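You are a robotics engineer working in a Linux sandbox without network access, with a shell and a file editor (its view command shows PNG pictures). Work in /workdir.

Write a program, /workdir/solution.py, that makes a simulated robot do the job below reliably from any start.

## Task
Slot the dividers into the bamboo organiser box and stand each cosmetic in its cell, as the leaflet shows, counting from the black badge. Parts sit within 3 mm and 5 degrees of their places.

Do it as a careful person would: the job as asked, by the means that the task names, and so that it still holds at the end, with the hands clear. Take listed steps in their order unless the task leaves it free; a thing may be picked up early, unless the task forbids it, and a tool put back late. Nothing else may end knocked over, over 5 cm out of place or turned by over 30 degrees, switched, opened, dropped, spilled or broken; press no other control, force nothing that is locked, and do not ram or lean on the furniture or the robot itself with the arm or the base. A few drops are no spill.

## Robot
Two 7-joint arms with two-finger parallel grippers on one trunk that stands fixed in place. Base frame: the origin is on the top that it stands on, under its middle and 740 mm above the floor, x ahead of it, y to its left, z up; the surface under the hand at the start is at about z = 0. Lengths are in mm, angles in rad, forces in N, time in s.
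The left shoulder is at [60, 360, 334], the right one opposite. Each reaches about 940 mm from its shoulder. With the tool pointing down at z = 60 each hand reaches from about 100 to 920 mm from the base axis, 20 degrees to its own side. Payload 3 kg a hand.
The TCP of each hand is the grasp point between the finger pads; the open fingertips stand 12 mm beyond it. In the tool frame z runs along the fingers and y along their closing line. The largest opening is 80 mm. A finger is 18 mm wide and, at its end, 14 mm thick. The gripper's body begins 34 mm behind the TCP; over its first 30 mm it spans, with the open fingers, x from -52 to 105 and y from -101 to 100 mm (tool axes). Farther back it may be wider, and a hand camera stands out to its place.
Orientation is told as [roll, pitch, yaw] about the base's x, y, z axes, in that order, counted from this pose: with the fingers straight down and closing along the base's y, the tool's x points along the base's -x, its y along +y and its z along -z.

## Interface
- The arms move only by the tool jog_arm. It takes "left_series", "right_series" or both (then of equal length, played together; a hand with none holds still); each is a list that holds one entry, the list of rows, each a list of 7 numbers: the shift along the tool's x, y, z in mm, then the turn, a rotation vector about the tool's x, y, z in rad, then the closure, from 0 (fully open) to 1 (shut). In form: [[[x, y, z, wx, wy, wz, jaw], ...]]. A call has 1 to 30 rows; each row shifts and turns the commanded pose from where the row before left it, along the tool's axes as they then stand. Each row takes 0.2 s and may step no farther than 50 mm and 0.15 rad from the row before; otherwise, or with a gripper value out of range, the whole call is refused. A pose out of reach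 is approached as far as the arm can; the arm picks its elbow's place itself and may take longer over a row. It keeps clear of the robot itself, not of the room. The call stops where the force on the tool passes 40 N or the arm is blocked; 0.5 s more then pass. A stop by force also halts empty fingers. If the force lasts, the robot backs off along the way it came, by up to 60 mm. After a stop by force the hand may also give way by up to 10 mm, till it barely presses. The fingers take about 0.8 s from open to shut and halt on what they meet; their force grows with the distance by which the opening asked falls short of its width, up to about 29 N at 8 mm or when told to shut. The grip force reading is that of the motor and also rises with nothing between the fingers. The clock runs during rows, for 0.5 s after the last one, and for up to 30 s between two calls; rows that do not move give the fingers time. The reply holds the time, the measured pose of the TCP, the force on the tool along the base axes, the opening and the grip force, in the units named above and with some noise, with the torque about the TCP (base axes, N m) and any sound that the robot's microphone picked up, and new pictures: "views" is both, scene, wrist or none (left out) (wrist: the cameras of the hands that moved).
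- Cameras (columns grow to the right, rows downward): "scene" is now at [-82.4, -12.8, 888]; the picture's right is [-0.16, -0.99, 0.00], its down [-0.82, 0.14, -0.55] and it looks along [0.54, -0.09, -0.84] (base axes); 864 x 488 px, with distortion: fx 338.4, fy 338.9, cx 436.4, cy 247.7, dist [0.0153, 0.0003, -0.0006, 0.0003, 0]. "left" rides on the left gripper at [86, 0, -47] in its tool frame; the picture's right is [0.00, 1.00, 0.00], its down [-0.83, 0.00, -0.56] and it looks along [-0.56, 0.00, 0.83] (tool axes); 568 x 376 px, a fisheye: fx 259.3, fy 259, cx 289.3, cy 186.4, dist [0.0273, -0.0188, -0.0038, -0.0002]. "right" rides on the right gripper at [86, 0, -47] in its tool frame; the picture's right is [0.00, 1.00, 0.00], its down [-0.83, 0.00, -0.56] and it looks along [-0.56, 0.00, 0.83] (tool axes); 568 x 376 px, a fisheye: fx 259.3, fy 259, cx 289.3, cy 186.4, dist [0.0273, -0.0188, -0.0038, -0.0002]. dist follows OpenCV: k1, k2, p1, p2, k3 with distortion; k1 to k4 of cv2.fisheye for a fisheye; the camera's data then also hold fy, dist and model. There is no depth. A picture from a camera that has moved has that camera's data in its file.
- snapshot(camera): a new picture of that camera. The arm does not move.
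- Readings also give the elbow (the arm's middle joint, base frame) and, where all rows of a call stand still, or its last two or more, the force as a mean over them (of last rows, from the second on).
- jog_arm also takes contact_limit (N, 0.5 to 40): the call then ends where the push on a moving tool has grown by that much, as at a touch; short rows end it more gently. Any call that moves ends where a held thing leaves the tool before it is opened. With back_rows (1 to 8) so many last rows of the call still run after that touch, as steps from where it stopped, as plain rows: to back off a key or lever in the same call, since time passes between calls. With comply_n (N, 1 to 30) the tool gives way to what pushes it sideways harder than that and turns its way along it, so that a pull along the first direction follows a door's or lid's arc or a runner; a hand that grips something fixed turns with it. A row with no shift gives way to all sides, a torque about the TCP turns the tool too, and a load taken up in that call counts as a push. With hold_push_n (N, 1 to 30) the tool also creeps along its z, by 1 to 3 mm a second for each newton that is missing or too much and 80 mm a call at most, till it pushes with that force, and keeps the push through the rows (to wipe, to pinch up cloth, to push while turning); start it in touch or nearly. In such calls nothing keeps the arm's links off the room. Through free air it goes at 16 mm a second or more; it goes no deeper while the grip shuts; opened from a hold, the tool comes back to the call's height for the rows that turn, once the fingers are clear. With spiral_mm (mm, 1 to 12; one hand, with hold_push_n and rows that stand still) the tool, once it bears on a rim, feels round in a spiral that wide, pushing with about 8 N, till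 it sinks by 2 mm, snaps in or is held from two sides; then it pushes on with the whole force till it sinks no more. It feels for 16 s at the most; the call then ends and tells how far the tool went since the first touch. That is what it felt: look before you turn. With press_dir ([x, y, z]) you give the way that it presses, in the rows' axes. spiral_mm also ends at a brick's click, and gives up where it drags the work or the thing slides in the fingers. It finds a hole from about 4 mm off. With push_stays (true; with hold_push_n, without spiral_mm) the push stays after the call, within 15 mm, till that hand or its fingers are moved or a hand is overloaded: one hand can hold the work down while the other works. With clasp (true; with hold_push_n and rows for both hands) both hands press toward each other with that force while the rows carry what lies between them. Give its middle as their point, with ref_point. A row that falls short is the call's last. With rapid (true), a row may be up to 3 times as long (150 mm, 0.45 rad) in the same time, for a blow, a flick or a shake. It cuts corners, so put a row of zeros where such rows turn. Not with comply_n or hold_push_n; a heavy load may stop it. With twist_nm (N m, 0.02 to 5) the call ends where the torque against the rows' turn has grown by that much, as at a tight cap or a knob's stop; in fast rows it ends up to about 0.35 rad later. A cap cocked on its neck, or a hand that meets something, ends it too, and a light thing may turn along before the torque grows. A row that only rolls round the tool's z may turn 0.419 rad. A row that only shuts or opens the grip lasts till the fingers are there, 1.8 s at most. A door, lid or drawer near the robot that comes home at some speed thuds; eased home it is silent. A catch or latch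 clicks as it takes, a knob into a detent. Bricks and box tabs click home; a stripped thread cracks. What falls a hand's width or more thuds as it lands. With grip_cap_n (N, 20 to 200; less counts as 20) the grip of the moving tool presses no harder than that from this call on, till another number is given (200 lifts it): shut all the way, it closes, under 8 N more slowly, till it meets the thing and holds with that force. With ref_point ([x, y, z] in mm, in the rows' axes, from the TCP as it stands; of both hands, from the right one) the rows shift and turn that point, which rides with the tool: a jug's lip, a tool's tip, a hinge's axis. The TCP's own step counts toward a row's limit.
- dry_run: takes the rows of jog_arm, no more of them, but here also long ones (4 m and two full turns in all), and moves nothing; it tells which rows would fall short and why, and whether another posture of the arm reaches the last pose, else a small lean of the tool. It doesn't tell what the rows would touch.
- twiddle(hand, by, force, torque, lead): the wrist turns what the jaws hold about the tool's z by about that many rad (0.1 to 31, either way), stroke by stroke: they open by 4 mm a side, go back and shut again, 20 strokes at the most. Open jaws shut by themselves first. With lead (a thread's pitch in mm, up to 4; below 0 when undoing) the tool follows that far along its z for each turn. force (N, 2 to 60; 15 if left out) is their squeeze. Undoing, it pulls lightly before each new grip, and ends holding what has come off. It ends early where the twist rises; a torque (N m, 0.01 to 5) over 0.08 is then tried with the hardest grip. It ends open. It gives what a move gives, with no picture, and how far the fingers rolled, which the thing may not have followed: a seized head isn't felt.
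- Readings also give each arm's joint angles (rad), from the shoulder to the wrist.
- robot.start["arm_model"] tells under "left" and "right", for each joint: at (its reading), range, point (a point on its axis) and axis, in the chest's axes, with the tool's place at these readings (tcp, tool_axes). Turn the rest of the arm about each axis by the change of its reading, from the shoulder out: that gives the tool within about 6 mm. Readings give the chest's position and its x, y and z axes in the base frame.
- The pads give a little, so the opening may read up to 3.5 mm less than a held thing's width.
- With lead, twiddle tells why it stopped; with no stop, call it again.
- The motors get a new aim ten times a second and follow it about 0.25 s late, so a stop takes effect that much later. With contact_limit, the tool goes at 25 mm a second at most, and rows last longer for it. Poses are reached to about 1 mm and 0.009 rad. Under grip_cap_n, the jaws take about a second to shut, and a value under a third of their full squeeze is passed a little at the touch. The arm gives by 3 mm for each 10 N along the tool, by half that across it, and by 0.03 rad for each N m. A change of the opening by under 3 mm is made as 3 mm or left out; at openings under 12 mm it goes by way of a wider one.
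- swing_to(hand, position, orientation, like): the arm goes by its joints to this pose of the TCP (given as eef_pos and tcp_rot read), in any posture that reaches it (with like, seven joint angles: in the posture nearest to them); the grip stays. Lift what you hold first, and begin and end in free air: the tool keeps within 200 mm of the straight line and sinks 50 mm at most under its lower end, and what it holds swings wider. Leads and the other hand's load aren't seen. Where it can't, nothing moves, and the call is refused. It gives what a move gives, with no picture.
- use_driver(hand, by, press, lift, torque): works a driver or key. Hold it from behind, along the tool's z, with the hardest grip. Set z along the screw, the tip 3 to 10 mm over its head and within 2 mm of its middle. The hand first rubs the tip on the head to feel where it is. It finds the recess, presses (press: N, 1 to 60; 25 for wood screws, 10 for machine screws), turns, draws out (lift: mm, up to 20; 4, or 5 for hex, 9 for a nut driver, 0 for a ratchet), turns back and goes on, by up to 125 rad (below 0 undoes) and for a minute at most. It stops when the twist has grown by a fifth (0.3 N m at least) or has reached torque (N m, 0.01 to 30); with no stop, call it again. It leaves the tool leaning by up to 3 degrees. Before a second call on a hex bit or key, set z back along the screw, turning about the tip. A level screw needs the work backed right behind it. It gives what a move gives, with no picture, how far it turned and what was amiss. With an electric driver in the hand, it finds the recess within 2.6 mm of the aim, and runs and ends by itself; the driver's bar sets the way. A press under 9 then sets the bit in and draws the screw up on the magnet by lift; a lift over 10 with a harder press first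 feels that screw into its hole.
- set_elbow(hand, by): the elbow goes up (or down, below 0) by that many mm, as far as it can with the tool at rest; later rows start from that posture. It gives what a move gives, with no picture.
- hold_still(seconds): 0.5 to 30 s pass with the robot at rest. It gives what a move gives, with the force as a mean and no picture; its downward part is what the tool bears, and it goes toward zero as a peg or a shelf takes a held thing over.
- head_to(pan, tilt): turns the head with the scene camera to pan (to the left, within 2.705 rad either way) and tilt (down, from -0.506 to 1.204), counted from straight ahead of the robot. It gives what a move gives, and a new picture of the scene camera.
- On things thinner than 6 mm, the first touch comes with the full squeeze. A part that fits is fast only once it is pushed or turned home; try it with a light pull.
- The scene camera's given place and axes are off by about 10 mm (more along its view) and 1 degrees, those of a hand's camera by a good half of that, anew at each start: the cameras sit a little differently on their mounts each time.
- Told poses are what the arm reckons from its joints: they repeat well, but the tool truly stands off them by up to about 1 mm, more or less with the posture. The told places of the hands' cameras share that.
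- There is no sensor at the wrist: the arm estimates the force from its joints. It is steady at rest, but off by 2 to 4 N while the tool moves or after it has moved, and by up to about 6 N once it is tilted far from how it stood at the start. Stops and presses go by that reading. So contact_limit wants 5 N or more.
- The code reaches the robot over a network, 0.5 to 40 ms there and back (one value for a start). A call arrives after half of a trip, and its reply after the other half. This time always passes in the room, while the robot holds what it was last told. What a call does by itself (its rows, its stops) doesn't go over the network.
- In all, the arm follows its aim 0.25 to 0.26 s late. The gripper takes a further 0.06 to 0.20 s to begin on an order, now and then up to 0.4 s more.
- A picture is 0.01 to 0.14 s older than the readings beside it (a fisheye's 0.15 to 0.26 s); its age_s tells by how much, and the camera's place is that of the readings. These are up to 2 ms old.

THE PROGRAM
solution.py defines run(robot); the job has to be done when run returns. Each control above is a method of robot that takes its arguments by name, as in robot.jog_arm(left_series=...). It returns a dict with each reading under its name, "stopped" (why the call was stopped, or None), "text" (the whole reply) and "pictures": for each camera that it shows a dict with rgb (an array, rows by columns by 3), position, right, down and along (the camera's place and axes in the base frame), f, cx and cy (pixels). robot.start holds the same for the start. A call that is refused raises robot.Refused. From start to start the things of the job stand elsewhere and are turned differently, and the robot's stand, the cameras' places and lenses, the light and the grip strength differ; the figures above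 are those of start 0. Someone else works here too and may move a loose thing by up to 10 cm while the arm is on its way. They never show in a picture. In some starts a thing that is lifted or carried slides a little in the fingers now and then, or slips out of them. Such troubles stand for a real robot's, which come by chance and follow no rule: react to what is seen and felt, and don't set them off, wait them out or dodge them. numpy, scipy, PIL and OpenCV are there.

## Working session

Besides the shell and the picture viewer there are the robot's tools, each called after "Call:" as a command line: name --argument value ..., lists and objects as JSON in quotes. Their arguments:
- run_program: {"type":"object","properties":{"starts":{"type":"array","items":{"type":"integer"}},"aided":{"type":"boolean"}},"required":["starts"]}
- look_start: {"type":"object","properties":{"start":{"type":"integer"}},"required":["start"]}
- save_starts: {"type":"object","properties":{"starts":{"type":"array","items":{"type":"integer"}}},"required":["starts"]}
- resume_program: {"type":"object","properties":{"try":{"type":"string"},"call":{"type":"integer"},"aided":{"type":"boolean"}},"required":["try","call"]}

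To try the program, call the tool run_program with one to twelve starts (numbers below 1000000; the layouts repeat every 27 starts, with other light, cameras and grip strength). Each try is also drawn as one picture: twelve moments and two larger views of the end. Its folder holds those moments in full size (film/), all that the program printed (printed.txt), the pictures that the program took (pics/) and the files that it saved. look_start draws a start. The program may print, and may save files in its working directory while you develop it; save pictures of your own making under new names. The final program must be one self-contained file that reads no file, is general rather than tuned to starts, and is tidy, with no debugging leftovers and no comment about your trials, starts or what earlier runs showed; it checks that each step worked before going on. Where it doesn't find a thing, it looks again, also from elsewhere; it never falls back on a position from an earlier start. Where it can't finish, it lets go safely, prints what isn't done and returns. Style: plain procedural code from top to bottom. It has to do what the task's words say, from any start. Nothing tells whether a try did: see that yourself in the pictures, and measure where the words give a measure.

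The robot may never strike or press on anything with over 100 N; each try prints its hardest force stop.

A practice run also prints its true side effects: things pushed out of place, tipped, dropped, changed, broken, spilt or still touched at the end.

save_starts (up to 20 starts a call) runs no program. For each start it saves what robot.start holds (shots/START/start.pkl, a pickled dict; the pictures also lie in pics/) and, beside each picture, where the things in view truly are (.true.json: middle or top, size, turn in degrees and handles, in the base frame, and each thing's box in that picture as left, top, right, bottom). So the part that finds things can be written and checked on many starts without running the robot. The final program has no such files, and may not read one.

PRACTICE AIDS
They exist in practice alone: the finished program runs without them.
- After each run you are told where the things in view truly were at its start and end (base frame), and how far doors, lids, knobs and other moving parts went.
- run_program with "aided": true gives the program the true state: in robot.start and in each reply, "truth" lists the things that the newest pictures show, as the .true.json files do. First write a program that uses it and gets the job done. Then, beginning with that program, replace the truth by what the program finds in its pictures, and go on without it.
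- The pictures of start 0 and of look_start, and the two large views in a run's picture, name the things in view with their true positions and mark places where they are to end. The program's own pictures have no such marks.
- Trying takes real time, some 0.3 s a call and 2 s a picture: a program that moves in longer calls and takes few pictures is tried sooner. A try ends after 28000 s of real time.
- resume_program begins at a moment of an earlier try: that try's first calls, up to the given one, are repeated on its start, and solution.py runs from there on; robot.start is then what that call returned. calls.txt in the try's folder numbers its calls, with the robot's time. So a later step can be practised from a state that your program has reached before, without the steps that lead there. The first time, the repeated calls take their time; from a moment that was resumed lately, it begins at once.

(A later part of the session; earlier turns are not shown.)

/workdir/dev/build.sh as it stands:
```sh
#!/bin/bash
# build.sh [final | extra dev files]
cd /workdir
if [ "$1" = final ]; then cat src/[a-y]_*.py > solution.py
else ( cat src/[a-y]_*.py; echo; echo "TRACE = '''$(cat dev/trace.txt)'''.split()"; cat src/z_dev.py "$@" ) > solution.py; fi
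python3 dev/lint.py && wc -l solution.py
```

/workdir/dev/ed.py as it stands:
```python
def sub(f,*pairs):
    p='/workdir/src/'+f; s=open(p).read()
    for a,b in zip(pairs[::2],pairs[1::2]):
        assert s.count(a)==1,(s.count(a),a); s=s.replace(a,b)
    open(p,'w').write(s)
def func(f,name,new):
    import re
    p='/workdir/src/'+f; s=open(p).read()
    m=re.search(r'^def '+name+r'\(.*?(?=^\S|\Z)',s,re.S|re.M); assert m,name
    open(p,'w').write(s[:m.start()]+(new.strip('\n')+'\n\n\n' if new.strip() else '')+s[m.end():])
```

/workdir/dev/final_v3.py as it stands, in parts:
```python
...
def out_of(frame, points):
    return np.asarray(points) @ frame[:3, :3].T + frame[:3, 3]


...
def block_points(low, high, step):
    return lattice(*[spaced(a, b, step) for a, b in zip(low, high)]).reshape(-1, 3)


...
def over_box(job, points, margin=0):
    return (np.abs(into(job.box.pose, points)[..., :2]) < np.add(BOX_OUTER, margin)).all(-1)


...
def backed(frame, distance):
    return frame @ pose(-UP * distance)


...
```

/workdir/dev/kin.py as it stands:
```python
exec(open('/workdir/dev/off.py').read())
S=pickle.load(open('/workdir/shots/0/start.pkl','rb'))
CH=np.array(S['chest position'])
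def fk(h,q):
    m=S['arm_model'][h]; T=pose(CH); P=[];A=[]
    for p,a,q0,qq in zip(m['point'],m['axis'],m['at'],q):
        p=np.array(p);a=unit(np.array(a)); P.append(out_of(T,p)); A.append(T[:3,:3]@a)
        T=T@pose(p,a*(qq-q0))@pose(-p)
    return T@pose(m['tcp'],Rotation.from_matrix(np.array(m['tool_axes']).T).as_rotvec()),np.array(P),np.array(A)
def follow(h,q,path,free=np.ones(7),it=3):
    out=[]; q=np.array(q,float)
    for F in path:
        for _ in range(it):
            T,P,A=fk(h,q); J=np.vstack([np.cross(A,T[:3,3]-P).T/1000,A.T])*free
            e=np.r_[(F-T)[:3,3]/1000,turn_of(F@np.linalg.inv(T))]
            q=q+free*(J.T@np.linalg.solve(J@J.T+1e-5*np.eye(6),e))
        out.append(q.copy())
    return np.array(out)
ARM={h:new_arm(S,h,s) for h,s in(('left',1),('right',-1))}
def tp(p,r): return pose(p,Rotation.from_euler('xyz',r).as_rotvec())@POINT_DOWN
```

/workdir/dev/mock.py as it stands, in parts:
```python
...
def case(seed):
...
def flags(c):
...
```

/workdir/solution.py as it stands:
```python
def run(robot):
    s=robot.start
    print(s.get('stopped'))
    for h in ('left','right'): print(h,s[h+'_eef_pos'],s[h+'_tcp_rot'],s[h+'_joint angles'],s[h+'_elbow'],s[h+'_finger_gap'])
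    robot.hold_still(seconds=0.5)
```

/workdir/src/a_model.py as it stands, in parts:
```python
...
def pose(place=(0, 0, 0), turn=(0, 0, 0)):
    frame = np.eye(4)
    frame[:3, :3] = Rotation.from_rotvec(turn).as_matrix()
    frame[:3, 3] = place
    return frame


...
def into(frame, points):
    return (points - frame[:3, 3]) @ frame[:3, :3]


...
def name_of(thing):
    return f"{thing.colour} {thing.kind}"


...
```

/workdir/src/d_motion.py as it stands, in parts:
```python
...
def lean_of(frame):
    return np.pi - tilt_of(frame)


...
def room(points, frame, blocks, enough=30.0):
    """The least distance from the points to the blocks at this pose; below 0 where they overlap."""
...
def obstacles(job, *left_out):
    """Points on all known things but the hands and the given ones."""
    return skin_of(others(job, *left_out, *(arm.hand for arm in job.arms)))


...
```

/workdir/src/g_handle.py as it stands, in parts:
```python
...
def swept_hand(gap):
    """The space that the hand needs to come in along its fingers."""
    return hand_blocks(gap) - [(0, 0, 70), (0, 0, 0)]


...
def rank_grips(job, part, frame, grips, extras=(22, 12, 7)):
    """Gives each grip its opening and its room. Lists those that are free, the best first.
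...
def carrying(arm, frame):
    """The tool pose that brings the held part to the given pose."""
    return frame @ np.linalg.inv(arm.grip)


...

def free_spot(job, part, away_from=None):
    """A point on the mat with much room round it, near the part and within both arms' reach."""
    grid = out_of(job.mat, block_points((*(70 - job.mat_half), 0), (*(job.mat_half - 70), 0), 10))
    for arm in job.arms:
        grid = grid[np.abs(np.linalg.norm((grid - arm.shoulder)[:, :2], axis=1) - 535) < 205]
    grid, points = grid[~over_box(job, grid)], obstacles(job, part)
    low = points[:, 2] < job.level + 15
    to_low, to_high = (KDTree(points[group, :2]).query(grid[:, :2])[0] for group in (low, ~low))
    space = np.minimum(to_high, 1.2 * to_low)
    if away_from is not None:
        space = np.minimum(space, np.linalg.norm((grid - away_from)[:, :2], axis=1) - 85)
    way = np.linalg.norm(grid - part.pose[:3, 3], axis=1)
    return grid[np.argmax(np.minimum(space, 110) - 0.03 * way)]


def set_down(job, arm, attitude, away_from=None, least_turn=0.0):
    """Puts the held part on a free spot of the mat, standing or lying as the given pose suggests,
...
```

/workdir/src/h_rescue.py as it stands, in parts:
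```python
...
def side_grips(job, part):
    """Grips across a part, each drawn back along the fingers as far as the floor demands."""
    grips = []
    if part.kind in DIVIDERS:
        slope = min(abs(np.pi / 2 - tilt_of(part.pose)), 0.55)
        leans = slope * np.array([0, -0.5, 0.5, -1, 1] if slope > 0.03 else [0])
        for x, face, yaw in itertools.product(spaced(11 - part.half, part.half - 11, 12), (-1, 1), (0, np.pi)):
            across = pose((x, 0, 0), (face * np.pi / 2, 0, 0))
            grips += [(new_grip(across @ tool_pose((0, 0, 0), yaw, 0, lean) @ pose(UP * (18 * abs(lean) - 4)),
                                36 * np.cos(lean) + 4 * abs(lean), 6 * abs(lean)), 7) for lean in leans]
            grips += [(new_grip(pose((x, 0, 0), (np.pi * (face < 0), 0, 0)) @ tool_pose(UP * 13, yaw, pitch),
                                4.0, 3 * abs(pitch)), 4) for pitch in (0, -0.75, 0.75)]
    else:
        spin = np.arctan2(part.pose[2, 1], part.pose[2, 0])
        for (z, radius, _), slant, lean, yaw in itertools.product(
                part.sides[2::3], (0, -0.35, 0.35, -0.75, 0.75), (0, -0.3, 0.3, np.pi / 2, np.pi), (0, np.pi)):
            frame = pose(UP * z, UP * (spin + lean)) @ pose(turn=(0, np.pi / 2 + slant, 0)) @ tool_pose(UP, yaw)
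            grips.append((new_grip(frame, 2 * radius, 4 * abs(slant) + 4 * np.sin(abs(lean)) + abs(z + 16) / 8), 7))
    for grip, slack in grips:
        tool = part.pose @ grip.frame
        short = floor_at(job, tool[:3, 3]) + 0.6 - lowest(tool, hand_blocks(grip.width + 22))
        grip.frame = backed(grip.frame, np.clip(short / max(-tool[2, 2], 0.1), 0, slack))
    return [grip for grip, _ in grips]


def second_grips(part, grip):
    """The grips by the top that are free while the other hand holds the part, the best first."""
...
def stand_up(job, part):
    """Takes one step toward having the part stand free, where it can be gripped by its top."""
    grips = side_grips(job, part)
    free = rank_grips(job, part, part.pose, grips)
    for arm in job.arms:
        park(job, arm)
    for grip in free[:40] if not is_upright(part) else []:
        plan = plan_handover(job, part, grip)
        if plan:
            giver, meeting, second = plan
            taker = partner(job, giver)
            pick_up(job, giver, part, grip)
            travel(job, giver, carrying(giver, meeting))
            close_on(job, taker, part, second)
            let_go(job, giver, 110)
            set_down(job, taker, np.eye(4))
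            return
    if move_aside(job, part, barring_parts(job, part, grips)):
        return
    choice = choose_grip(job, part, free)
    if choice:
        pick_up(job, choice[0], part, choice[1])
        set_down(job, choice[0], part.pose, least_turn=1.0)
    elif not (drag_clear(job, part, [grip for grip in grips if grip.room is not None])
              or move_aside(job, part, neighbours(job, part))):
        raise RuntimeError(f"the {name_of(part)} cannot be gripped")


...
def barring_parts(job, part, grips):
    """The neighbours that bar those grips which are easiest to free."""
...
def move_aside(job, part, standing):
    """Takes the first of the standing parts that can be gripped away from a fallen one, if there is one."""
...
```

```bash
cd /workdir && cat dev/mock.py dev/t45.py dev/t46.py
```

```text
# kinematic mock: python3 dev/mock.py source n seed
import sys,pickle,glob,time,io,contextlib as cl
exec(open('/workdir/dev/kin.py').read())
if sys.argv[1]!='src': exec(open(sys.argv[1]).read())
RNG=np.array(S['arm_model']['left']['range'])
MOD={h:[np.array(S['arm_model'][h][k],float) for k in('point','axis','at')] for h in ARM}
HOME={h:pose(S['arm_model'][h]['tcp'],Rotation.from_matrix(np.array(S['arm_model'][h]['tool_axes']).T).as_rotvec()) for h in ARM}
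def fk(h,q):
    p,a,q0=MOD[h]; Rs=Rotation.from_rotvec(a*(q-q0)[:,None]).as_matrix(); R=np.eye(3); t=CH.copy(); P=[];A=[]
    for i in range(7):
        P.append(R@p[i]+t); A.append(R@a[i]); t=P[-1]-R@Rs[i]@p[i]; R=R@Rs[i]
    T=np.eye(4); T[:3,:3]=R; T[:3,3]=t
    return T@HOME[h],np.array(P),np.array(A)
def step(h,q,F,null=False):
    for _ in range(3):
        T,P,A=fk(h,q); J=np.vstack([np.cross(A,T[:3,3]-P).T/1000,A.T]); e=np.r_[(F-T)[:3,3]/1000,turn_of(F@np.linalg.inv(T))]
        free=np.ones(7)
        for _ in range(3):
            K=J*free; d=K.T@np.linalg.solve(K@K.T+1e-5*np.eye(6),e); d*=min(1,.5/(np.abs(d).max()+1e-9))
            bad=((q+d<RNG[:,0])|(q+d>RNG[:,1]))&(free>0)
            if not bad.any(): break
            free[bad]=0
        q=np.clip(q+d,*RNG.T)
        if np.abs(e).max()<.02: break
    return q,free.min()==0
def line(a,b): return np.linspace(a,b,10)
class Mock:
    class Refused(Exception): pass
    def __init__(s):
        s.start=S; s.q={}; s.gap={'left':60,'right':60}; s.hold={'left':0,'right':0}; s.worst={}; s.calls=0; s.width=0
        for h in ARM: s.q[h]=follow(h,REST_POSTURE,[ARM[h].rest],it=8)[-1]
        s.cmd={h:ARM[h].rest for h in ARM}
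    def note(s,k,v):
        import traceback
        if v<s.worst.get(k,(1e9,))[0]: s.worst[k]=(round(float(v),2),'/'.join([f.name for f in traceback.extract_stack() if f.name in globals()][-5:-1]))
    def reply(s):
        r=dict(stopped=None,text='')
        for h in ARM:
            T=fk(h,s.q[h])[0]; r[h+'_eef_pos']=T[:3,3]; r[h+'_tcp_rot']=Rotation.from_matrix((T@POINT_DOWN)[:3,:3]).as_euler('xyz'); r[h+'_finger_gap']=s.gap[h]; r[h+'_joint angles']=s.q[h].copy()
        return r
    def check(s,h):
        o='left' if h=='right' else 'right'; T,P,_=fk(h,s.q[h]); U,Q,_=fk(o,s.q[o])
        mine=np.vstack([line(P[1],P[3]),line(P[3],P[4])]); other=np.vstack([line(Q[1],Q[3]),line(Q[3],Q[4])])
        s.note('leaf',s.leaf.query(mine[3:])[0].min()); s.note('elbow',P[3][2]); s.note('low',mine[:,2].min())
        if np.linalg.norm((T-U)[:3,3])<520:
            hs=out_of(U,HS); s.note('hands',room(hs,T,hand_blocks(s.gap[h])[:7],60))
            s.note('arms',min(KDTree(other).query(mine)[0].min()-55,KDTree(hs).query(mine)[0].min(),KDTree(other).query(out_of(T,HS))[0].min()))
        s.note('things',room(s.pts(),T,hand_blocks(s.gap[h])[:7],30))
    def pts(s): return obstacles(s.job,*[a.load for a in s.job.arms if a.load])
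    def jog_arm(s,contact_limit=None,dry=False,**k):
        (n,(rows,)),=k.items(); h=n[:-7]; F=s.cmd[h]; q=s.q[h]; short=False; s.calls+=1
        for r in rows:
            r=np.array(r); G=F@pose(r[:3],r[3:6]); m=int(max(np.linalg.norm(r[:3])/60,np.linalg.norm(r[3:6])/.16))+1
            for i in range(1,m+1):
                q,lim=step(h,q,F@pose(r[:3]*i/m,r[3:6]*i/m))
                if not dry:
                    s.q[h]=q; s.check(h)
                    if lim: s.note('limit',0)
            F=G; M=between(F,fk(h,q)[0]); short|=np.linalg.norm(M[:3,3])>8 or np.linalg.norm(turn_of(M))>.08
        if dry: return dict(text='fall short' if short else '')
        s.q[h]=step(h,q,F)[0]; s.cmd[h]=F; g=80*(1-r[6]); M=between(F,fk(h,s.q[h])[0])
        if np.linalg.norm(M[:3,3])>6 or np.linalg.norm(turn_of(M))>.06: s.cmd[h]=fk(h,s.q[h])[0]
        if g<1 and not s.hold[h]: s.hold[h]=s.width
        if g>1: s.hold[h]=0
        s.gap[h]=max(g,s.hold[h]); return s.reply()
    def dry_run(s,**k): return s.jog_arm(dry=True,**k)
    def set_elbow(s,hand,by):
        h=hand
        for _ in range(40):
            T,P,A=fk(h,s.q[h]); J=np.vstack([np.cross(A,T[:3,3]-P).T/1000,A.T]); n=np.linalg.svd(J)[2][-1]*.1
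            c=[q for q in(s.q[h]+n,s.q[h]-n) if (q>RNG[:,0]).all() and (q<RNG[:,1]).all()]
            c=[step(h,q,s.cmd[h])[0] for q in c]; c=[q for q in c if fk(h,q)[1][3][2]>P[3][2]+.05]
            if not c: break
            s.q[h]=c[0]
        return s.reply()
    def swing_to(s,hand,**k):
        s.note('swing',0); s.q[hand]=follow(hand,REST_POSTURE,[ARM[hand].rest],it=8)[-1]; s.cmd[hand]=ARM[hand].rest; return s.reply()
HS=np.vstack([block_points(a,b,14) for a,b in hand_blocks(30)[:7]])
snap=lambda job,arm:SimpleNamespace(pose=arm.hand.pose)
fit=lambda job,v,t,f,*a,**k:(f,1.0); likeness=lambda *a:1; check_surroundings=lambda *a:None; track_box=lambda *a:True; survey=lambda job:None
has_slid=lambda job,*a:job.dice.random()<.35; fit_grip=lambda job,arm,side,*a:(job.robot.note('sideviews',len(side)) or 100,arm.load.pose); best_fit=lambda job,v,p,g:(job.robot.note('closeviews',len(v)) or 1,p.pose)
def confirm(job,v,p): p.pose=job.box.pose@p.goal; return True
_co=close_on
def close_on(job,arm,part,grip): job.robot.width=grip.width; job.robot.picks+=1; _co(job,arm,part,grip)
ST=[]
for d in('054_start142','052_start47','048_start1201','052_start115'):
    o=pickle.load(open(f'/workdir/runs/{d}/out.pkl','rb')); ST.append(next(r['job'] for r in o['pics'] if r['job'] and any(k=='holder' for k,_,_ in r['job']['fixtures'])))
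def case(seed):
    rng=np.random.default_rng(seed); job=mkjob(ST[seed%4]); job.dice=rng; r=job.robot=Mock(); r.job=job; r.picks=0
    job.arms=[new_arm(r.reply(),'left',1),new_arm(r.reply(),'right',-1)]
    for a in job.arms: a.parked=True
    r.leaf=KDTree(skin_of([f for f in job.fixtures if f.kind=='leaflet']))
    k=int(rng.integers(5)) if rng.random()<.5 else int(rng.integers(5,15))
    slots=[pose((x,y,-18),UP*w) for kk in DIVIDERS for x,y,w in DIVIDERS[kk][4]]
    for i,p in enumerate(job.parts[:k]):
        if i<5: p.goal=slots[i]
        p.pose=job.box.pose@p.goal; p.placed=True
    p=job.parts[k]; pts=obstacles(job,p)
    while True:
        xy=rng.uniform((-300,-150),(120,175)) if k<5 else rng.uniform((-200,-150),(320,160))
        p.pose=at_rest(job,p,pose(out_of(job.mat,(*xy,10)),UP*rng.uniform(0,7))@pose(turn=(np.pi/2*rng.choice([-1,1]),0,0)))
        if room(pts,p.pose,p.blocks)>1 and not over_box(job,p.pose[:3,3]) and on_mat(job,p.pose[:3,3],0): break
    desc=f'{seed} L{seed%4} {name_of(p)} {xy.round()} y{np.degrees(yaw_of(p.pose)):.0f}'; t=time.time(); out=io.StringIO()
    with cl.redirect_stdout(out):
        while not p.placed and p.tries<MOST_TRIES:
            p.tries+=1
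            if not attempt(job,deal_with,p): attempt(job,recover)
    return dict(desc=desc,ok=p.placed,tries=p.tries,picks=r.picks,worst=r.worst,out=out.getvalue(),t=time.time()-t)
def flags(c):
    w=c['worst']; L=dict(leaf=72,elbow=395,low=100,hands=4,arms=65,things=0,limit=-1,swing=1,sideviews=1,closeviews=2)
    return {k:v for k,v in w.items() if v[0]<L[k] and not (k=='things' and 'drag' in v[1])}
if __name__=='__main__' and len(sys.argv)>2:
    from multiprocessing import Pool
    seeds=eval(sys.argv[2]); C=Pool(2).map(case,seeds,1)
    for c in C:
        if flags(c) or not c['ok'] or c['out'] or c['tries']>4: print(c['desc'],'OK' if c['ok'] else 'FAIL',c['tries'],c['picks'],flags(c),sorted(set(c['out'].replace('Setback: ','').split('\n')))[1:])
    print(len(C),'ok',sum(c['ok'] for c in C),'tries',np.bincount([c['tries'] for c in C]),'t',np.mean([c['t'] for c in C]).round(1),{k:sum(k in flags(c) for c in C) for k in('leaf','elbow','hands','arms','things','limit','swing')})
import sys; seeds=eval(sys.argv[1]); sys.argv=['x','src']
exec(open('/workdir/dev/mock.py').read())
import traceback
_j=Mock.jog_arm; _e=Mock.set_elbow
def show(s,h,tag):
    T,P,_=fk(h,s.q[h]); st=[f.name for f in traceback.extract_stack() if f.name in globals()]
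    if 'look' not in st: print(tag,'/'.join(st[-5:-2])[-32:],h[0],T[:3,3].round(),round(lean_of(T),2),s.q[h].round(1),P[3].round())
def jog_arm(s,**k):
    r=_j(s,**k)
    if not k.get('dry'): show(s,'left' if 'left_series' in k else 'right','')
    return r
def se(s,hand,by):
    r=_e(s,hand,by); show(s,hand,'E'); return r
Mock.jog_arm=jog_arm; Mock.set_elbow=se; del jog_arm,se
for s in seeds: c=case(s); print(c['out']); print(c['desc'],flags(c))
import sys; seeds=eval(sys.argv[1]); sys.argv=['x','src']
exec(open('/workdir/dev/mock.py').read())
ims=[]
def plan(job,title):
    im=np.full((420,720,3),255,np.uint8); P=lambda p:tuple(np.rint(into(job.mat,p)[:2]*(-1,1)+(360,175)).astype(int).tolist())
    cv2.rectangle(im,(20,11),(700,339),(200,180,230),1)
    for t in others(job):
        c={'hand':(0,160,0),'box':(0,120,200),'leaflet':(190,190,190),'holder':(0,120,200)}.get(t.kind,(0,0,0) if is_upright(t) else (0,0,255))
        for p in skin_of([t]):
            if t.kind!='hand' or p[2]<140: cv2.circle(im,P(p),1,c,-1)
    cv2.putText(im,title,(4,410),0,.55,(0,0,0)); ims.append(im)
_dw=deal_with
def deal_with(job,p):
    try: _dw(job,p)
    except RuntimeError as e:
        if not hasattr(job,'shown'): plan(job,str(e)); job.shown=1
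        raise
_n=Mock.note
def note(s,k,v):
    if k=='things' and v<-1 and not hasattr(s.job,'shown'): s.job.shown=1; take_readings(s.job,s.reply()); plan(s.job,'things')
    _n(s,k,v)
Mock.note=note; del note
for s in seeds: c=case(s); print(c['desc'],c['ok'],c['tries'],flags(c))
while len(ims)%2: ims.append(ims[0]*0)
if ims: cv2.imwrite('/workdir/dev/m.png',np.vstack([np.hstack(ims[i:i+2]) for i in range(0,len(ims),2)]))
```

```bash
cd /workdir && dev/build.sh final && export OMP_NUM_THREADS=1 && cat > dev/t47.py <<'E'
import sys; seeds=eval(sys.argv[1]); sys.argv=['x','src']
exec(open('/workdir/dev/mock.py').read())
_su=stand_up
def stand_up(job,part):
    g=side_grips(job,part); f=rank_grips(job,part,part.pose,g)
    print(part.pose[:3,3].round(),'x',part.pose[:3,0].round(2),'top',part.pose[:3,2].round(2),'free',len(f),'with second',sum(bool(second_grips(part,x)) for x in f))
    _su(job,part)
for s in seeds: c=case(s); print(c['desc'],c['ok'],c['tries'],flags(c))
E
python3 dev/t47.py '[534,563,651]'
```

```text
unused: []
1826 solution.py
534 L2 white long divider [-240.  143.] y88 False 10 {}
563 L3 white long divider [53. 78.] y92 False 10 {}
651 L3 white long divider [76. 79.] y85 True 5 {}
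```

```bash
cd /workdir && export OMP_NUM_THREADS=1 && sed -i "s/c=case(s); print(c\['desc'\]/c=case(s); print(c['out']); print(c['desc']/" dev/t47.py && python3 dev/t47.py '[534,563,651]'
```

```text
[ 361. -340.   10.] x [0.04 1.   0.  ] top [-1.    0.04  0.  ] free 2 with second 2
[ 361. -340.   10.] x [0.04 1.   0.  ] top [-1.    0.04  0.  ] free 8 with second 4
[ 361. -340.   10.] x [0.04 1.   0.  ] top [-1.    0.04  0.  ] free 8 with second 4
[ 361. -340.   10.] x [0.04 1.   0.  ] top [-1.    0.04  0.  ] free 8 with second 4
[ 361. -340.   10.] x [0.04 1.   0.  ] top [-1.    0.04  0.  ] free 8 with second 4
[ 361. -340.   10.] x [0.04 1.   0.  ] top [-1.    0.04  0.  ] free 8 with second 4
[ 361. -340.   10.] x [0.04 1.   0.  ] top [-1.    0.04  0.  ] free 8 with second 4
[ 361. -340.   10.] x [0.04 1.   0.  ] top [-1.    0.04  0.  ] free 8 with second 4
[ 361. -340.   10.] x [0.04 1.   0.  ] top [-1.    0.04  0.  ] free 8 with second 4
[ 361. -340.   10.] x [0.04 1.   0.  ] top [-1.    0.04  0.  ] free 8 with second 4

534 L2 white long divider [-240.  143.] y88 False 10 {}
[333. -85.  10.] x [-0.03  1.    0.  ] top [1.   0.03 0.  ] free 14 with second 8
[333. -85.  10.] x [-0.03  1.    0.  ] top [1.   0.03 0.  ] free 19 with second 9
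[333. -85.  10.] x [-0.03  1.    0.  ] top [1.   0.03 0.  ] free 18 with second 9
[333. -85.  10.] x [-0.03  1.    0.  ] top [1.   0.03 0.  ] free 18 with second 9
[333. -85.  10.] x [-0.03  1.    0.  ] top [1.   0.03 0.  ] free 18 with second 9
[333. -85.  10.] x [-0.03  1.    0.  ] top [1.   0.03 0.  ] free 18 with second 9
[333. -85.  10.] x [-0.03  1.    0.  ] top [1.   0.03 0.  ] free 18 with second 9
[333. -85.  10.] x [-0.03  1.    0.  ] top [1.   0.03 0.  ] free 18 with second 9
[333. -85.  10.] x [-0.03  1.    0.  ] top [1.   0.03 0.  ] free 18 with second 9
[333. -85.  10.] x [-0.03  1.    0.  ] top [1.   0.03 0.  ] free 18 with second 9

563 L3 white long divider [53. 78.] y92 False 10 {}
[317. -70.  10.] x [0.08 1.   0.  ] top [ 1.   -0.08  0.  ] free 9 with second 7
[317. -70.  10.] x [0.08 1.   0.  ] top [ 1.   -0.08  0.  ] free 15 with second 7
[317. -70.  10.] x [0.08 1.   0.  ] top [ 1.   -0.08  0.  ] free 18 with second 9
[317. -70.  10.] x [0.08 1.   0.  ] top [ 1.   -0.08  0.  ] free 21 with second 11

651 L3 white long divider [76. 79.] y85 True 5 {}
```

```bash
cd /workdir && export OMP_NUM_THREADS=1 && python3 - <<'E'
exec(open('dev/ed.py').read())
sub('h_rescue.py' if False else 'src/h_rescue.py',"""    if move_aside(job, part, barring_parts(job, part, grips)):
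        return
""","""    if not any(second_grips(part, grip) for grip in free) and move_aside(job, part, barring_parts(job, part, grips)):
        return
""")
E
cat dev/ed.py; grep -n "barring_parts" src/h_rescue.py; python3 dev/t47.py '[534,563,651,655]'
```

```text
def sub(f,*pairs):
    p='/workdir/src/'+f; s=open(p).read()
    for a,b in zip(pairs[::2],pairs[1::2]):
        assert s.count(a)==1,(s.count(a),a); s=s.replace(a,b)
    open(p,'w').write(s)
def func(f,name,new):
    import re
    p='/workdir/src/'+f; s=open(p).read()
    m=re.search(r'^def '+name+r'\(.*?(?=^\S|\Z)',s,re.S|re.M); assert m,name
    open(p,'w').write(s[:m.start()]+(new.strip('\n')+'\n\n\n' if new.strip() else '')+s[m.end():])
82:    if move_aside(job, part, barring_parts(job, part, grips)):
102:def barring_parts(job, part, grips):
[ 361. -340.   10.] x [0.04 1.   0.  ] top [-1.    0.04  0.  ] free 2 with second 2
[ 361. -340.   10.] x [0.04 1.   0.  ] top [-1.    0.04  0.  ] free 8 with second 4
[ 361. -340.   10.] x [0.04 1.   0.  ] top [-1.    0.04  0.  ] free 8 with second 4
[ 361. -340.   10.] x [0.04 1.   0.  ] top [-1.    0.04  0.  ] free 8 with second 4
[ 361. -340.   10.] x [0.04 1.   0.  ] top [-1.    0.04  0.  ] free 8 with second 4
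[ 361. -340.   10.] x [0.04 1.   0.  ] top [-1.    0.04  0.  ] free 8 with second 4
[ 361. -340.   10.] x [0.04 1.   0.  ] top [-1.    0.04  0.  ] free 8 with second 4
[ 361. -340.   10.] x [0.04 1.   0.  ] top [-1.    0.04  0.  ] free 8 with second 4
[ 361. -340.   10.] x [0.04 1.   0.  ] top [-1.    0.04  0.  ] free 8 with second 4
[ 361. -340.   10.] x [0.04 1.   0.  ] top [-1.    0.04  0.  ] free 8 with second 4

534 L2 white long divider [-240.  143.] y88 False 10 {}
[333. -85.  10.] x [-0.03  1.    0.  ] top [1.   0.03 0.  ] free 14 with second 8
[333. -85.  10.] x [-0.03  1.    0.  ] top [1.   0.03 0.  ] free 19 with second 9
[333. -85.  10.] x [-0.03  1.    0.  ] top [1.   0.03 0.  ] free 18 with second 9
[333. -85.  10.] x [-0.03  1.    0.  ] top [1.   0.03 0.  ] free 18 with second 9
[333. -85.  10.] x [-0.03  1.    0.  ] top [1.   0.03 0.  ] free 18 with second 9
[333. -85.  10.] x [-0.03  1.    0.  ] top [1.   0.03 0.  ] free 18 with second 9
[333. -85.  10.] x [-0.03  1.    0.  ] top [1.   0.03 0.  ] free 18 with second 9
[333. -85.  10.] x [-0.03  1.    0.  ] top [1.   0.03 0.  ] free 18 with second 9
[333. -85.  10.] x [-0.03  1.    0.  ] top [1.   0.03 0.  ] free 18 with second 9
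[333. -85.  10.] x [-0.03  1.    0.  ] top [1.   0.03 0.  ] free 18 with second 9

563 L3 white long divider [53. 78.] y92 False 10 {}
[317. -70.  10.] x [0.08 1.   0.  ] top [ 1.   -0.08  0.  ] free 9 with second 7
[317. -70.  10.] x [0.08 1.   0.  ] top [ 1.   -0.08  0.  ] free 15 with second 7
[317. -70.  10.] x [0.08 1.   0.  ] top [ 1.   -0.08  0.  ] free 18 with second 9
[317. -70.  10.] x [0.08 1.   0.  ] top [ 1.   -0.08  0.  ] free 21 with second 11

651 L3 white long divider [76. 79.] y85 True 5 {}
[333. -52.  10.] x [-0.92  0.39  0.  ] top [-0.39 -0.92  0.  ] free 2 with second 0
[333. -52.  10.] x [-0.92  0.39  0.  ] top [-0.39 -0.92  0.  ] free 2 with second 0
[333. -52.  10.] x [-0.92  0.39  0.  ] top [-0.39 -0.92  0.  ] free 2 with second 0
[333. -52.  10.] x [-0.92  0.39  0.  ] top [-0.39 -0.92  0.  ] free 8 with second 2

655 L3 black short divider [77. 55.] y157 True 5 {}Traceback (most recent call last):
  File "<stdin>", line 2, in <module>
  File "<string>", line 2, in sub
FileNotFoundError: [Errno 2] No such file or directory: '/workdir/src/src/h_rescue.py'
```

```bash
cd /workdir && export OMP_NUM_THREADS=1 && python3 - <<'E'
exec(open('dev/ed.py').read())
sub('h_rescue.py',"""    if move_aside(job, part, barring_parts(job, part, grips)):
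        return
""","""    if not any(second_grips(part, grip) for grip in free) and move_aside(job, part, barring_parts(job, part, grips)):
        return
""")
E
python3 dev/t47.py '[534,563,651]'; time python3 dev/mock.py src 'range(1000,1300)'
```

```text
[ 361. -340.   10.] x [0.04 1.   0.  ] top [-1.    0.04  0.  ] free 2 with second 2
[ 361. -340.   10.] x [0.04 1.   0.  ] top [-1.    0.04  0.  ] free 8 with second 4
[ 361. -340.   10.] x [0.04 1.   0.  ] top [-1.    0.04  0.  ] free 8 with second 4
[ 361. -340.   10.] x [0.04 1.   0.  ] top [-1.    0.04  0.  ] free 8 with second 4
[ 361. -340.   10.] x [0.04 1.   0.  ] top [-1.    0.04  0.  ] free 8 with second 4
[ 361. -340.   10.] x [0.04 1.   0.  ] top [-1.    0.04  0.  ] free 8 with second 4
[ 361. -340.   10.] x [0.04 1.   0.  ] top [-1.    0.04  0.  ] free 8 with second 4
[ 361. -340.   10.] x [0.04 1.   0.  ] top [-1.    0.04  0.  ] free 8 with second 4
[ 361. -340.   10.] x [0.04 1.   0.  ] top [-1.    0.04  0.  ] free 8 with second 4
[ 361. -340.   10.] x [0.04 1.   0.  ] top [-1.    0.04  0.  ] free 8 with second 4

534 L2 white long divider [-240.  143.] y88 False 10 {}
[333. -85.  10.] x [-0.03  1.    0.  ] top [1.   0.03 0.  ] free 14 with second 8
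[ 276. -106.   10.] x [ 0.86  0.51 -0.  ] top [ 0.51 -0.86  0.  ] free 1 with second 1
[ 298. -106.   10.] x [0.69 0.72 0.  ] top [ 0.72 -0.69  0.  ] free 2 with second 2
[ 287. -106.   10.] x [0.48 0.88 0.  ] top [ 0.88 -0.48  0.  ] free 3 with second 1
[ 298. -106.   10.] x [0.48 0.88 0.  ] top [ 0.88 -0.48 -0.  ] free 4 with second 2
[ 320. -106.   10.] x [0.23 0.97 0.  ] top [ 0.97 -0.23 -0.  ] free 8 with second 3
[ 320. -106.   10.] x [ 0.96 -0.26 -0.  ] top [-0.26 -0.96 -0.  ] free 16 with second 8

563 L3 white long divider [53. 78.] y92 True 8 {'things': (-10.89, 'stand_up/stand_up/set_down/lower')}
[317. -70.  10.] x [0.08 1.   0.  ] top [ 1.   -0.08  0.  ] free 9 with second 7
[ 276. -106.   10.] x [ 0.86  0.51 -0.  ] top [ 0.51 -0.86 -0.  ] free 1 with second 1
[ 298. -106.   10.] x [0.69 0.72 0.  ] top [ 0.72 -0.69  0.  ] free 2 with second 2
[ 287. -106.   10.] x [0.48 0.88 0.  ] top [ 0.88 -0.48  0.  ] free 3 with second 1
[ 309. -106.   10.] x [0.48 0.88 0.  ] top [ 0.88 -0.48 -0.  ] free 4 with second 3
[ 287. -106.   10.] x [ 0.48  0.88 -0.  ] top [ 0.88 -0.48  0.  ] free 3 with second 1
[ 298. -106.   10.] x [ 0.48  0.88 -0.  ] top [ 0.88 -0.48 -0.  ] free 4 with second 2
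[ 298. -106.   10.] x [0.48 0.88 0.  ] top [ 0.88 -0.48 -0.  ] free 4 with second 2
[ 287. -106.   10.] x [0.48 0.88 0.  ] top [ 0.88 -0.48  0.  ] free 3 with second 1
[ 298. -106.   10.] x [0.69 0.72 0.  ] top [ 0.72 -0.69 -0.  ] free 2 with second 2

651 L3 white long divider [76. 79.] y85 False 10 {'things': (-10.89, 'stand_up/stand_up/set_down/lower')}
1017 L1 pink lipstick [17. 40.] y-171 OK 5 5 {} []
1018 L2 teal varnish [253. 102.] y-148 OK 3 4 {'things': (-12.75, 'deal_with/stand_up/set_down/let_go')} []
1044 L0 black short divider [-287.  150.] y-47 OK 2 3 {'leaf': (71.43, 'stand_up/pick_up/close_on/close_on')} []
1060 L0 red lipstick [281. -12.] y94 OK 5 5 {'swing': (0.0, 'run/case/attempt/deal_with')} ['the left hand did not get to its aim: None.', 'the place of the red lipstick is out of reach.']
1076 L0 black short divider [-267.  159.] y-97 FAIL 10 0 {} ['the black short divider cannot be gripped.']
1099 L3 black short divider [-292.  150.] y-57 OK 2 3 {'leaf': (67.07, 'stand_up/pick_up/close_on/close_on')} []
1150 L2 black short divider [-238.  130.] y-11 FAIL 10 0 {} ['the black short divider cannot be gripped.']
1191 L3 black short divider [-300.  161.] y-56 FAIL 10 0 {} ['the black short divider cannot be gripped.']
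1200 L0 pink lipstick [155. -93.] y130 OK 3 4 {'things': (-4.6, 'deal_with/stand_up/set_down/let_go')} []
1210 L2 white long divider [94. 59.] y105 OK 5 6 {} []
1242 L2 black short divider [ 98. 157.] y-98 OK 5 4 {} []
1243 L3 black short divider [-22.  72.] y91 OK 5 6 {} []
1248 L0 black short divider [ 56. 114.] y-137 OK 4 5 {'things': (-2.93, 'deal_with/stand_up/set_down/let_go')} []
300 ok 297 tries [  0   0 220  63   9   5   0   0   0   0   3] t 2.6 {'leaf': 2, 'elbow': 0, 'hands': 0, 'arms': 0, 'things': 3, 'limit': 0, 'swing': 1}
real	6m28.887s
user	12m51.718s
sys	0m1.181s
```

```bash
cd /workdir && export OMP_NUM_THREADS=1 && python3 dev/t46.py '[563,1018,1200,1248]'
```

```text
563 L3 white long divider [53. 78.] y92 False 10 {'things': (-10.89, 'deal_with/stand_up/set_down/lower')}
1018 L2 teal varnish [253. 102.] y-148 True 3 {'things': (-12.75, 'deal_with/stand_up/set_down/let_go')}
1200 L0 pink lipstick [155. -93.] y130 True 3 {'things': (-4.6, 'deal_with/stand_up/set_down/let_go')}
1248 L0 black short divider [ 56. 114.] y-137 True 4 {'things': (-2.93, 'deal_with/stand_up/set_down/let_go')}
```

View /workdir/dev/m.png

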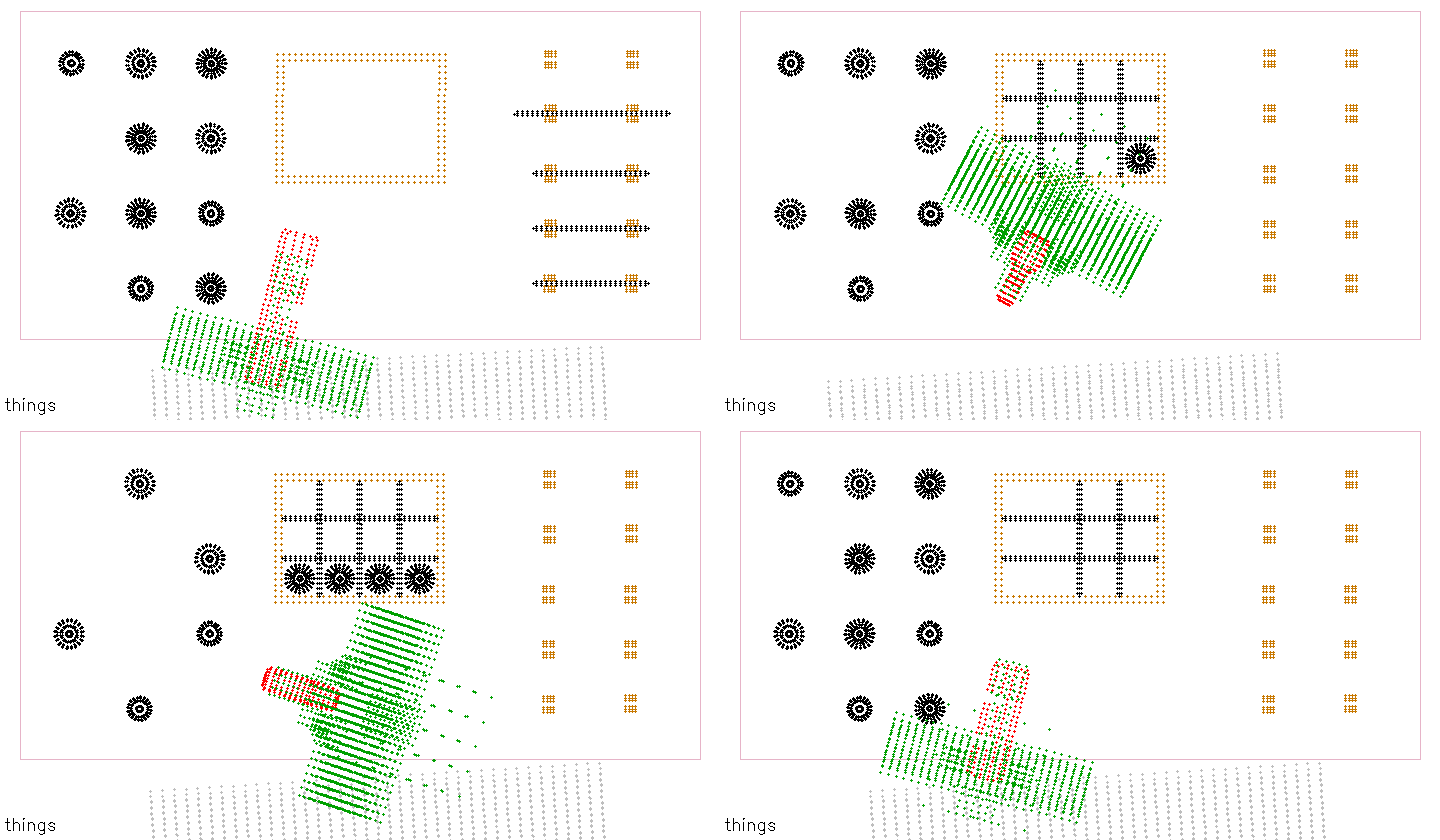

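```bash
cd /workdir && export OMP_NUM_THREADS=1 && cat > dev/t48.py <<'E'
import sys; seeds=eval(sys.argv[1]); sys.argv=['x','src']
exec(open('/workdir/dev/mock.py').read())
_fs=free_spot
def free_spot(job,part,*a):
    s=_fs(job,part,*a); print('spot',name_of(part),s.round(),into(job.mat,s).round(),job.mat_half.round(),into(job.mat,part.pose[:3,3]).round()); return s
_l=lower
def lower(job,arm,seat):
    print('  seat',into(job.mat,seat[:3,3]).round(),'tool',into(job.mat,carrying(arm,seat)[:3,3]).round(),round(lean_of(carrying(arm,seat)),2),round(room(obstacles(job,arm.load),carrying(arm,seat),swept_hand(arm.held_opening+11)),1)); return _l(job,arm,seat)
for s in seeds: c=case(s); print(c['out']); print(c['desc'],c['ok'],c['tries'],flags(c))
E
python3 dev/t48.py '[563,1018,1200,1248]'; grep -n -A14 "^def at_rest\|^def over_box\|^def spaced\|^def shifted\|^def block_points" src/*.py | cut -d- -f3- | head -90
```

```text
spot white long divider [ 331. -106.    8.] [40. 94.  0.] [339. 164.] [53. 78. 64.]
  seat [ 79. 133.   2.] tool [ 93. 187.   6.] 0.0 -9.5
spot white long divider [ 331. -106.    8.] [40. 94.  0.] [339. 164.] [ 79. 133.  57.]
  seat [ 63. 118.   2.] tool [ 63. 151.   6.] 0.0 6.2
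spot white long divider [ 331. -106.    8.] [40. 94.  0.] [339. 164.] [ 63. 118.  64.]
  seat [ 63. 118.   2.] tool [ 63. 151.   6.] 0.0 6.2
spot white long divider [ 331. -106.    8.] [40. 94.  0.] [339. 164.] [ 63. 118.  64.]
  seat [ 63. 118.   2.] tool [ 63. 151.   6.] 0.0 6.2
spot white long divider [ 331. -106.    8.] [40. 94.  0.] [339. 164.] [ 63. 118.  64.]
  seat [ 63. 118.   2.] tool [ 63. 151.   6.] 0.0 6.2
spot white long divider [ 331. -106.    8.] [40. 94.  0.] [339. 164.] [ 63. 118.  64.]
  seat [ 63. 118.   2.] tool [ 63. 151.   6.] 0.0 6.2
spot white long divider [ 331. -106.    8.] [40. 94.  0.] [339. 164.] [ 63. 118.  64.]
  seat [ 63. 118.   2.] tool [ 63. 151.   6.] 0.0 6.2
spot white long divider [ 331. -106.    8.] [40. 94.  0.] [339. 164.] [ 63. 118.  64.]
  seat [ 71. 125.   2.] tool [ 59. 168.   6.] 0.0 0.7
spot white long divider [ 331. -106.    8.] [40. 94.  0.] [339. 164.] [ 71. 125.  64.]
  seat [ 63. 118.   2.] tool [ 54. 149.   6.] 0.0 12.4
spot white long divider [ 331. -106.    8.] [40. 94.  0.] [339. 164.] [ 63. 118.  64.]
  seat [ 48. 102.   2.] tool [ 57. 107.   6.] 0.0 6.9

563 L3 white long divider [53. 78.] y92 False 10 {'things': (-10.89, 'stand_up/set_down/lower/lower')}
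spot teal varnish [410. -40.   8.] [60. 94.  0.] [338. 164.] [253. 103.  70.]
  seat [60. 94. 15.] tool [53. 82. 16.] 0.75 -9.4
spot teal varnish [ 410. -209.    8.] [-109.   94.    0.] [338. 164.] [  0.  40. 110.]
  seat [-109.   94.   37.] tool [-109.   94.   63.] 0.0 30.0
  seat [-20. -17.  43.] tool [-20. -17.  69.] 0.0 15.0

1018 L2 teal varnish [253. 102.] y-148 True 3 {'things': (-12.75, 'deal_with/stand_up/set_down/let_go')}
spot pink lipstick [318. -93.   8.] [60. 94.  0.] [338. 164.] [155. -96.  70.]
  seat [60. 94. 12.] tool [ 38. 101.  13.] 0.75 -2.8
spot pink lipstick [ 438. -213.    8.] [-109.   94.    0.] [338. 164.] [ -0.  40. 140.]
  seat [-109.   94.   38.] tool [-109.   94.   65.] 0.0 30.0
  seat [-59. -57.  44.] tool [-59. -57.  71.] 0.0 15.3

1200 L0 pink lipstick [155. -93.] y130 True 3 {'things': (-4.6, 'deal_with/stand_up/set_down/let_go')}
spot black short divider [ 325. -100.    8.] [50. 94.  0.] [338. 164.] [ 56. 114.  64.]
  seat [ 83. 127.   2.] tool [ 94. 172.   6.] 0.0 -2.9
spot red lipstick [ 438. -213.    8.] [-109.   94.    0.] [338. 164.] [151.  38.  93.]
  seat [-109.   94.   38.] tool [-109.   94.   65.] 0.0 30.0
spot black short divider [ 353. -128.    8.] [10. 94.  0.] [338. 164.] [ -0.  40. 125.]
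  seat [10. 94. 18.] tool [ 45. 114.  29.] 0.0 11.8
  seat [ 41. -57.  24.] tool [ 41. -57.  35.] 0.0 7.0

1248 L0 black short divider [ 56. 114.] y-137 True 4 {'things': (-2.93, 'deal_with/stand_up/set_down/let_go')}
src/a_model.py:117:def spaced(low, high, step):
    return np.linspace(low, high, int(np.ceil(abs(high - low) / step)) + 1)


def lattice(xs, ys, zs):
    return np.stack(np.meshgrid(xs, ys, zs, indexing="ij"), -1).astype(float)


src/a_model.py:125:def block_points(low, high, step):
    return lattice(*[spaced(a, b, step) for a, b in zip(low, high)]).reshape(-1, 3)


# ---------------------------------------------------------------- shapes

def new_thing(kind, colour, blocks, skin, edges, sides=(), seams=(), **more):
    """A thing's shape in its own frame.

    blocks: corner pairs that enclose it. skin: rows of point, normal and label. edges: rows of
    point, the normals of the two faces that meet there and label. sides: rows of height, radius
    and label along a round wall. seams: rows of point and the label above it where colours meet.
    """
    return SimpleNamespace(
        kind=kind, colour=colour, blocks=np.array(blocks, float), skin=np.array(skin, float),

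src/b_vision.py:157:def shifted(frame, step):
    """A pose moved by a shift and a turn about its own origin, both in base axes."""
    return pose(frame[:3, 3] + step[:3], step[3:6]) @ pose(-frame[:3, 3]) @ frame


def fit(job, views, thing, frame, spread, reaches=(10, 6, 4, 2, 2), axes=np.eye(3)):
    """Moves a pose onto the edges in the pictures. `spread` tells how freely it may shift along
    and turn about each of `axes`. Gives the pose and the share of the outline that matches."""
    drift, match = np.zeros(6), 0.0
    for reach in reaches:
        *found, tried = zip(*[match_edges(job, view, thing, frame, reach) for view in views])
        points, across, offsets = map(np.concatenate, found)
        if len(points) < 8:
            return frame, 0.0
        slopes = np.hstack([across @ axes, np.cross(points - frame[:3, 3], across) @ axes])

src/c_search.py:16:def over_box(job, points, margin=0):
    return (np.abs(into(job.box.pose, points)[..., :2]) < np.add(BOX_OUTER, margin)).all(-1)


def inside(things, points, margin):
    """Which points lie within any of the things."""
    within = np.zeros(len(points), bool)
    for thing in things:
        local = into(thing.pose, points)[:, None]
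        within |= ((local > thing.blocks[:, 0] - margin) & (local < thing.blocks[:, 1] + margin)).all(2).any(1)
    return within


def foot_of(part, frame):
    return out_of(frame, part.edges[:, :3])[:, 2].min()

src/c_search.py:121:def at_rest(job, part, frame):
    """The nearest pose in which the part stands, on either end, or lies flat on the floor."""
    standing = abs(frame[2, 2]) > 0.7
    axis = frame[:3, 2] if standing else frame[:3, 1]
    if not standing and part.kind in PROFILES:
        axis = unit(UP - frame[:3, 2] * frame[2, 2])
    axis = axis * np.sign(axis[2])
    frame = shifted(frame, np.r_[0, 0, 0, unit(np.cross(axis, UP)) * np.arccos(min(axis[2], 1))])
    return pose(UP * (floor_at(job, frame[:3, 3]) - foot_of(part, frame))) @ frame


def refit(job, views, part, frame, spread, reaches=(6, 4, 3, 2, 2)):
    """Fits a part to the views. Gives the confidence in the fit, from 0 to 1, and the pose."""
    frame, match = fit(job, views, part, frame, spread, reaches)
    if part.kind in DIVIDERS:
```

```bash
cd /workdir && export OMP_NUM_THREADS=1 && grep -n "grip.frame = backed\|inv(grip" dev/final_v3.py; python3 - <<'E'
exec(open('dev/ed.py').read())
sub('h_rescue.py',"        grip.frame = backed(grip.frame,","        grip.held = grip.frame = backed(grip.frame,")
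func('g_handle.py','free_spot','''
def free_spot(job, part, away_from=None):
    """A point on the mat with much room round it, near the part and within both arms' reach."""
    grid = out_of(job.mat, block_points((*(70 - job.mat_half), 0), (*(job.mat_half - 70), 0), 10))
    for arm in job.arms:
        grid = grid[np.abs(np.linalg.norm((grid - arm.shoulder)[:, :2], axis=1) - 535) < 205]
    grid, points = grid[~over_box(job, grid)], obstacles(job, part)
    flat = points[:, 2] < job.level + 15
    low, high = KDTree(points[flat, :2]), KDTree(points[~flat, :2])
    space = np.minimum(high.query(grid[:, :2])[0], 1.2 * low.query(grid[:, :2])[0])
    if away_from is not None:
        space = np.minimum(space, np.linalg.norm((grid - away_from)[:, :2], axis=1) - 85)
    crowd = high.query_ball_point(grid[:, :2], 170, return_length=True)
    way = np.linalg.norm(grid - part.pose[:3, 3], axis=1)
    return grid[np.argmax(np.minimum(space, 110) - 40 * crowd / high.n - 0.02 * way)]
''')
E
python3 dev/t48.py '[563,651,1018,1200,1248,752,1017,1060]'
```

```text
1309:    arm.grip = pose(offset * (1, 0, 1)) @ np.linalg.inv(grip.held)
1532:        grip.frame = backed(grip.frame, np.clip(short / max(-tool[2, 2], 0.1), 0, slack))
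spot white long divider [ 381. -156.    8.] [-30.  94.   0.] [339. 164.] [53. 78. 57.]
  seat [-30.  94.   2.] tool [-20. 148.  13.] 0.0 13.9
spot white long divider [ 381. -156.    8.] [-30.  94.   0.] [339. 164.] [ -0.  40. 110.]
  seat [-30.  94.  18.] tool [ -2. 122.  29.] 0.0 12.8
  seat [ -0. -37.  24.] tool [ -0. -37.  35.] 0.0 11.2

563 L3 white long divider [53. 78.] y92 True 3 {}
spot white long divider [ 381. -156.    8.] [-30.  94.   0.] [339. 164.] [76. 79. 57.]
  seat [-30.  94.   2.] tool [-14. 147.  13.] 0.0 12.4
spot white long divider [ 381. -156.    8.] [-30.  94.   0.] [339. 164.] [-0. 40. 95.]
  seat [-30.  94.  18.] tool [  9. 104.  29.] 0.0 14.9
  seat [ -0. -77.  24.] tool [ -0. -77.  35.] 0.0 11.2

651 L3 white long divider [76. 79.] y85 True 3 {}
spot teal varnish [ 410. -209.    8.] [-109.   94.    0.] [338. 164.] [253. 102.  70.]
  seat [-109.   94.   15.] tool [-122.   90.   16.] 0.75 -0.2
spot teal varnish [ 410. -209.    8.] [-109.   94.    0.] [338. 164.] [  0.  40. 110.]
  seat [-109.   94.   37.] tool [-109.   94.   63.] 0.0 30.0
  seat [-20. -17.  43.] tool [-20. -17.  69.] 0.0 15.0

1018 L2 teal varnish [253. 102.] y-148 True 3 {'things': (-3.62, 'stand_up/set_down/lower/lower')}
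spot pink lipstick [ 438. -213.    8.] [-109.   94.    0.] [338. 164.] [155. -93.  67.]
  seat [-109.   94.   12.] tool [-84.  98.  16.] 0.75 -4.7
spot pink lipstick [ 438. -213.    8.] [-109.   94.    0.] [338. 164.] [  0.  40. 110.]
  seat [-109.   94.   38.] tool [-109.   94.   65.] 0.0 27.6
  seat [-59. -57.  44.] tool [-59. -57.  71.] 0.0 10.7

1200 L0 pink lipstick [155. -93.] y130 True 3 {'things': (-5.36, 'stand_up/set_down/lower/lower')}
spot black short divider [ 438. -213.    8.] [-109.   94.    0.] [338. 164.] [ 56. 114.  57.]
  seat [-109.   94.    2.] tool [-63.  94.  13.] 0.0 4.6
spot black short divider [ 438. -213.    8.] [-109.   94.    0.] [338. 164.] [ -0.  40. 110.]
  seat [-109.   94.   18.] tool [-137.   66.   29.] 0.0 21.0
  seat [ 41. -57.  24.] tool [ 41. -57.  35.] 0.0 7.0

1248 L0 black short divider [ 56. 114.] y-137 True 3 {'things': (-0.39, 'deal_with/stand_up/set_down/let_go')}
spot orange lipstick [234.  -9.   8.] [179.  94.   0.] [338. 164.] [  45. -145.   67.]
  seat [179.  94.  12.] tool [145.  98.  16.] 0.75 -1.6
spot orange lipstick [234.  -9.   8.] [179.  94.   0.] [338. 164.] [  0.  40. 140.]
  seat [179.  94.  38.] tool [179.  94.  65.] 0.0 30.0
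  seat [ 61. -57.  44.] tool [ 61. -57.  71.] 0.0 17.0

752 L0 orange lipstick [  45. -145.] y24 True 3 {'things': (-4.44, 'deal_with/stand_up/set_down/let_go')}
spot pink lipstick [ 410. -212.    8.] [-110.   94.    0.] [340. 164.] [17. 40. 12.]
spot pink lipstick [ 410. -212.    8.] [-110.   94.    0.] [340. 164.] [-103.   40.   67.]
  seat [-110.   94.   12.] tool [-112.   89.   15.] 0.35 9.2
spot pink lipstick [ 410. -212.    8.] [-110.   94.    0.] [340. 164.] [  0.  40. 110.]
  seat [-110.   94.   38.] tool [-110.   94.   65.] 0.0 30.0
  seat [-59. -56.  44.] tool [-59. -56.  71.] 0.0 10.7

1017 L1 pink lipstick [17. 40.] y-171 True 4 {}
spot red lipstick [276. -51.   8.] [119.  94.   0.] [338. 164.] [281. -12.  67.]
  seat [119.  94.  12.] tool [115.  95.  13.] 0.0 5.2
Setback: the left hand did not get to its aim: None.
Setback: the left hand did not get to its aim: None.
spot red lipstick [276. -51.   8.] [119.  94.   0.] [338. 164.] [140.  87. 108.]
Setback: the place of the red lipstick is out of reach.
spot red lipstick [276. -51.   8.] [119.  94.   0.] [338. 164.] [140.  87. 108.]
Setback: the place of the red lipstick is out of reach.
Setback: the left hand did not get to its aim: None.
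Setback: the left hand did not get to its aim: None.
spot red lipstick [276. -51.   8.] [119.  94.   0.] [338. 164.] [ -0.  40. 125.]
  seat [119.  94.  38.] tool [119.  94.  65.] 0.0 30.0
  seat [-19. -57.  44.] tool [-19. -57.  71.] 0.0 7.4

1060 L0 red lipstick [281. -12.] y94 True 5 {'swing': (0.0, 'case/attempt/deal_with')}
```

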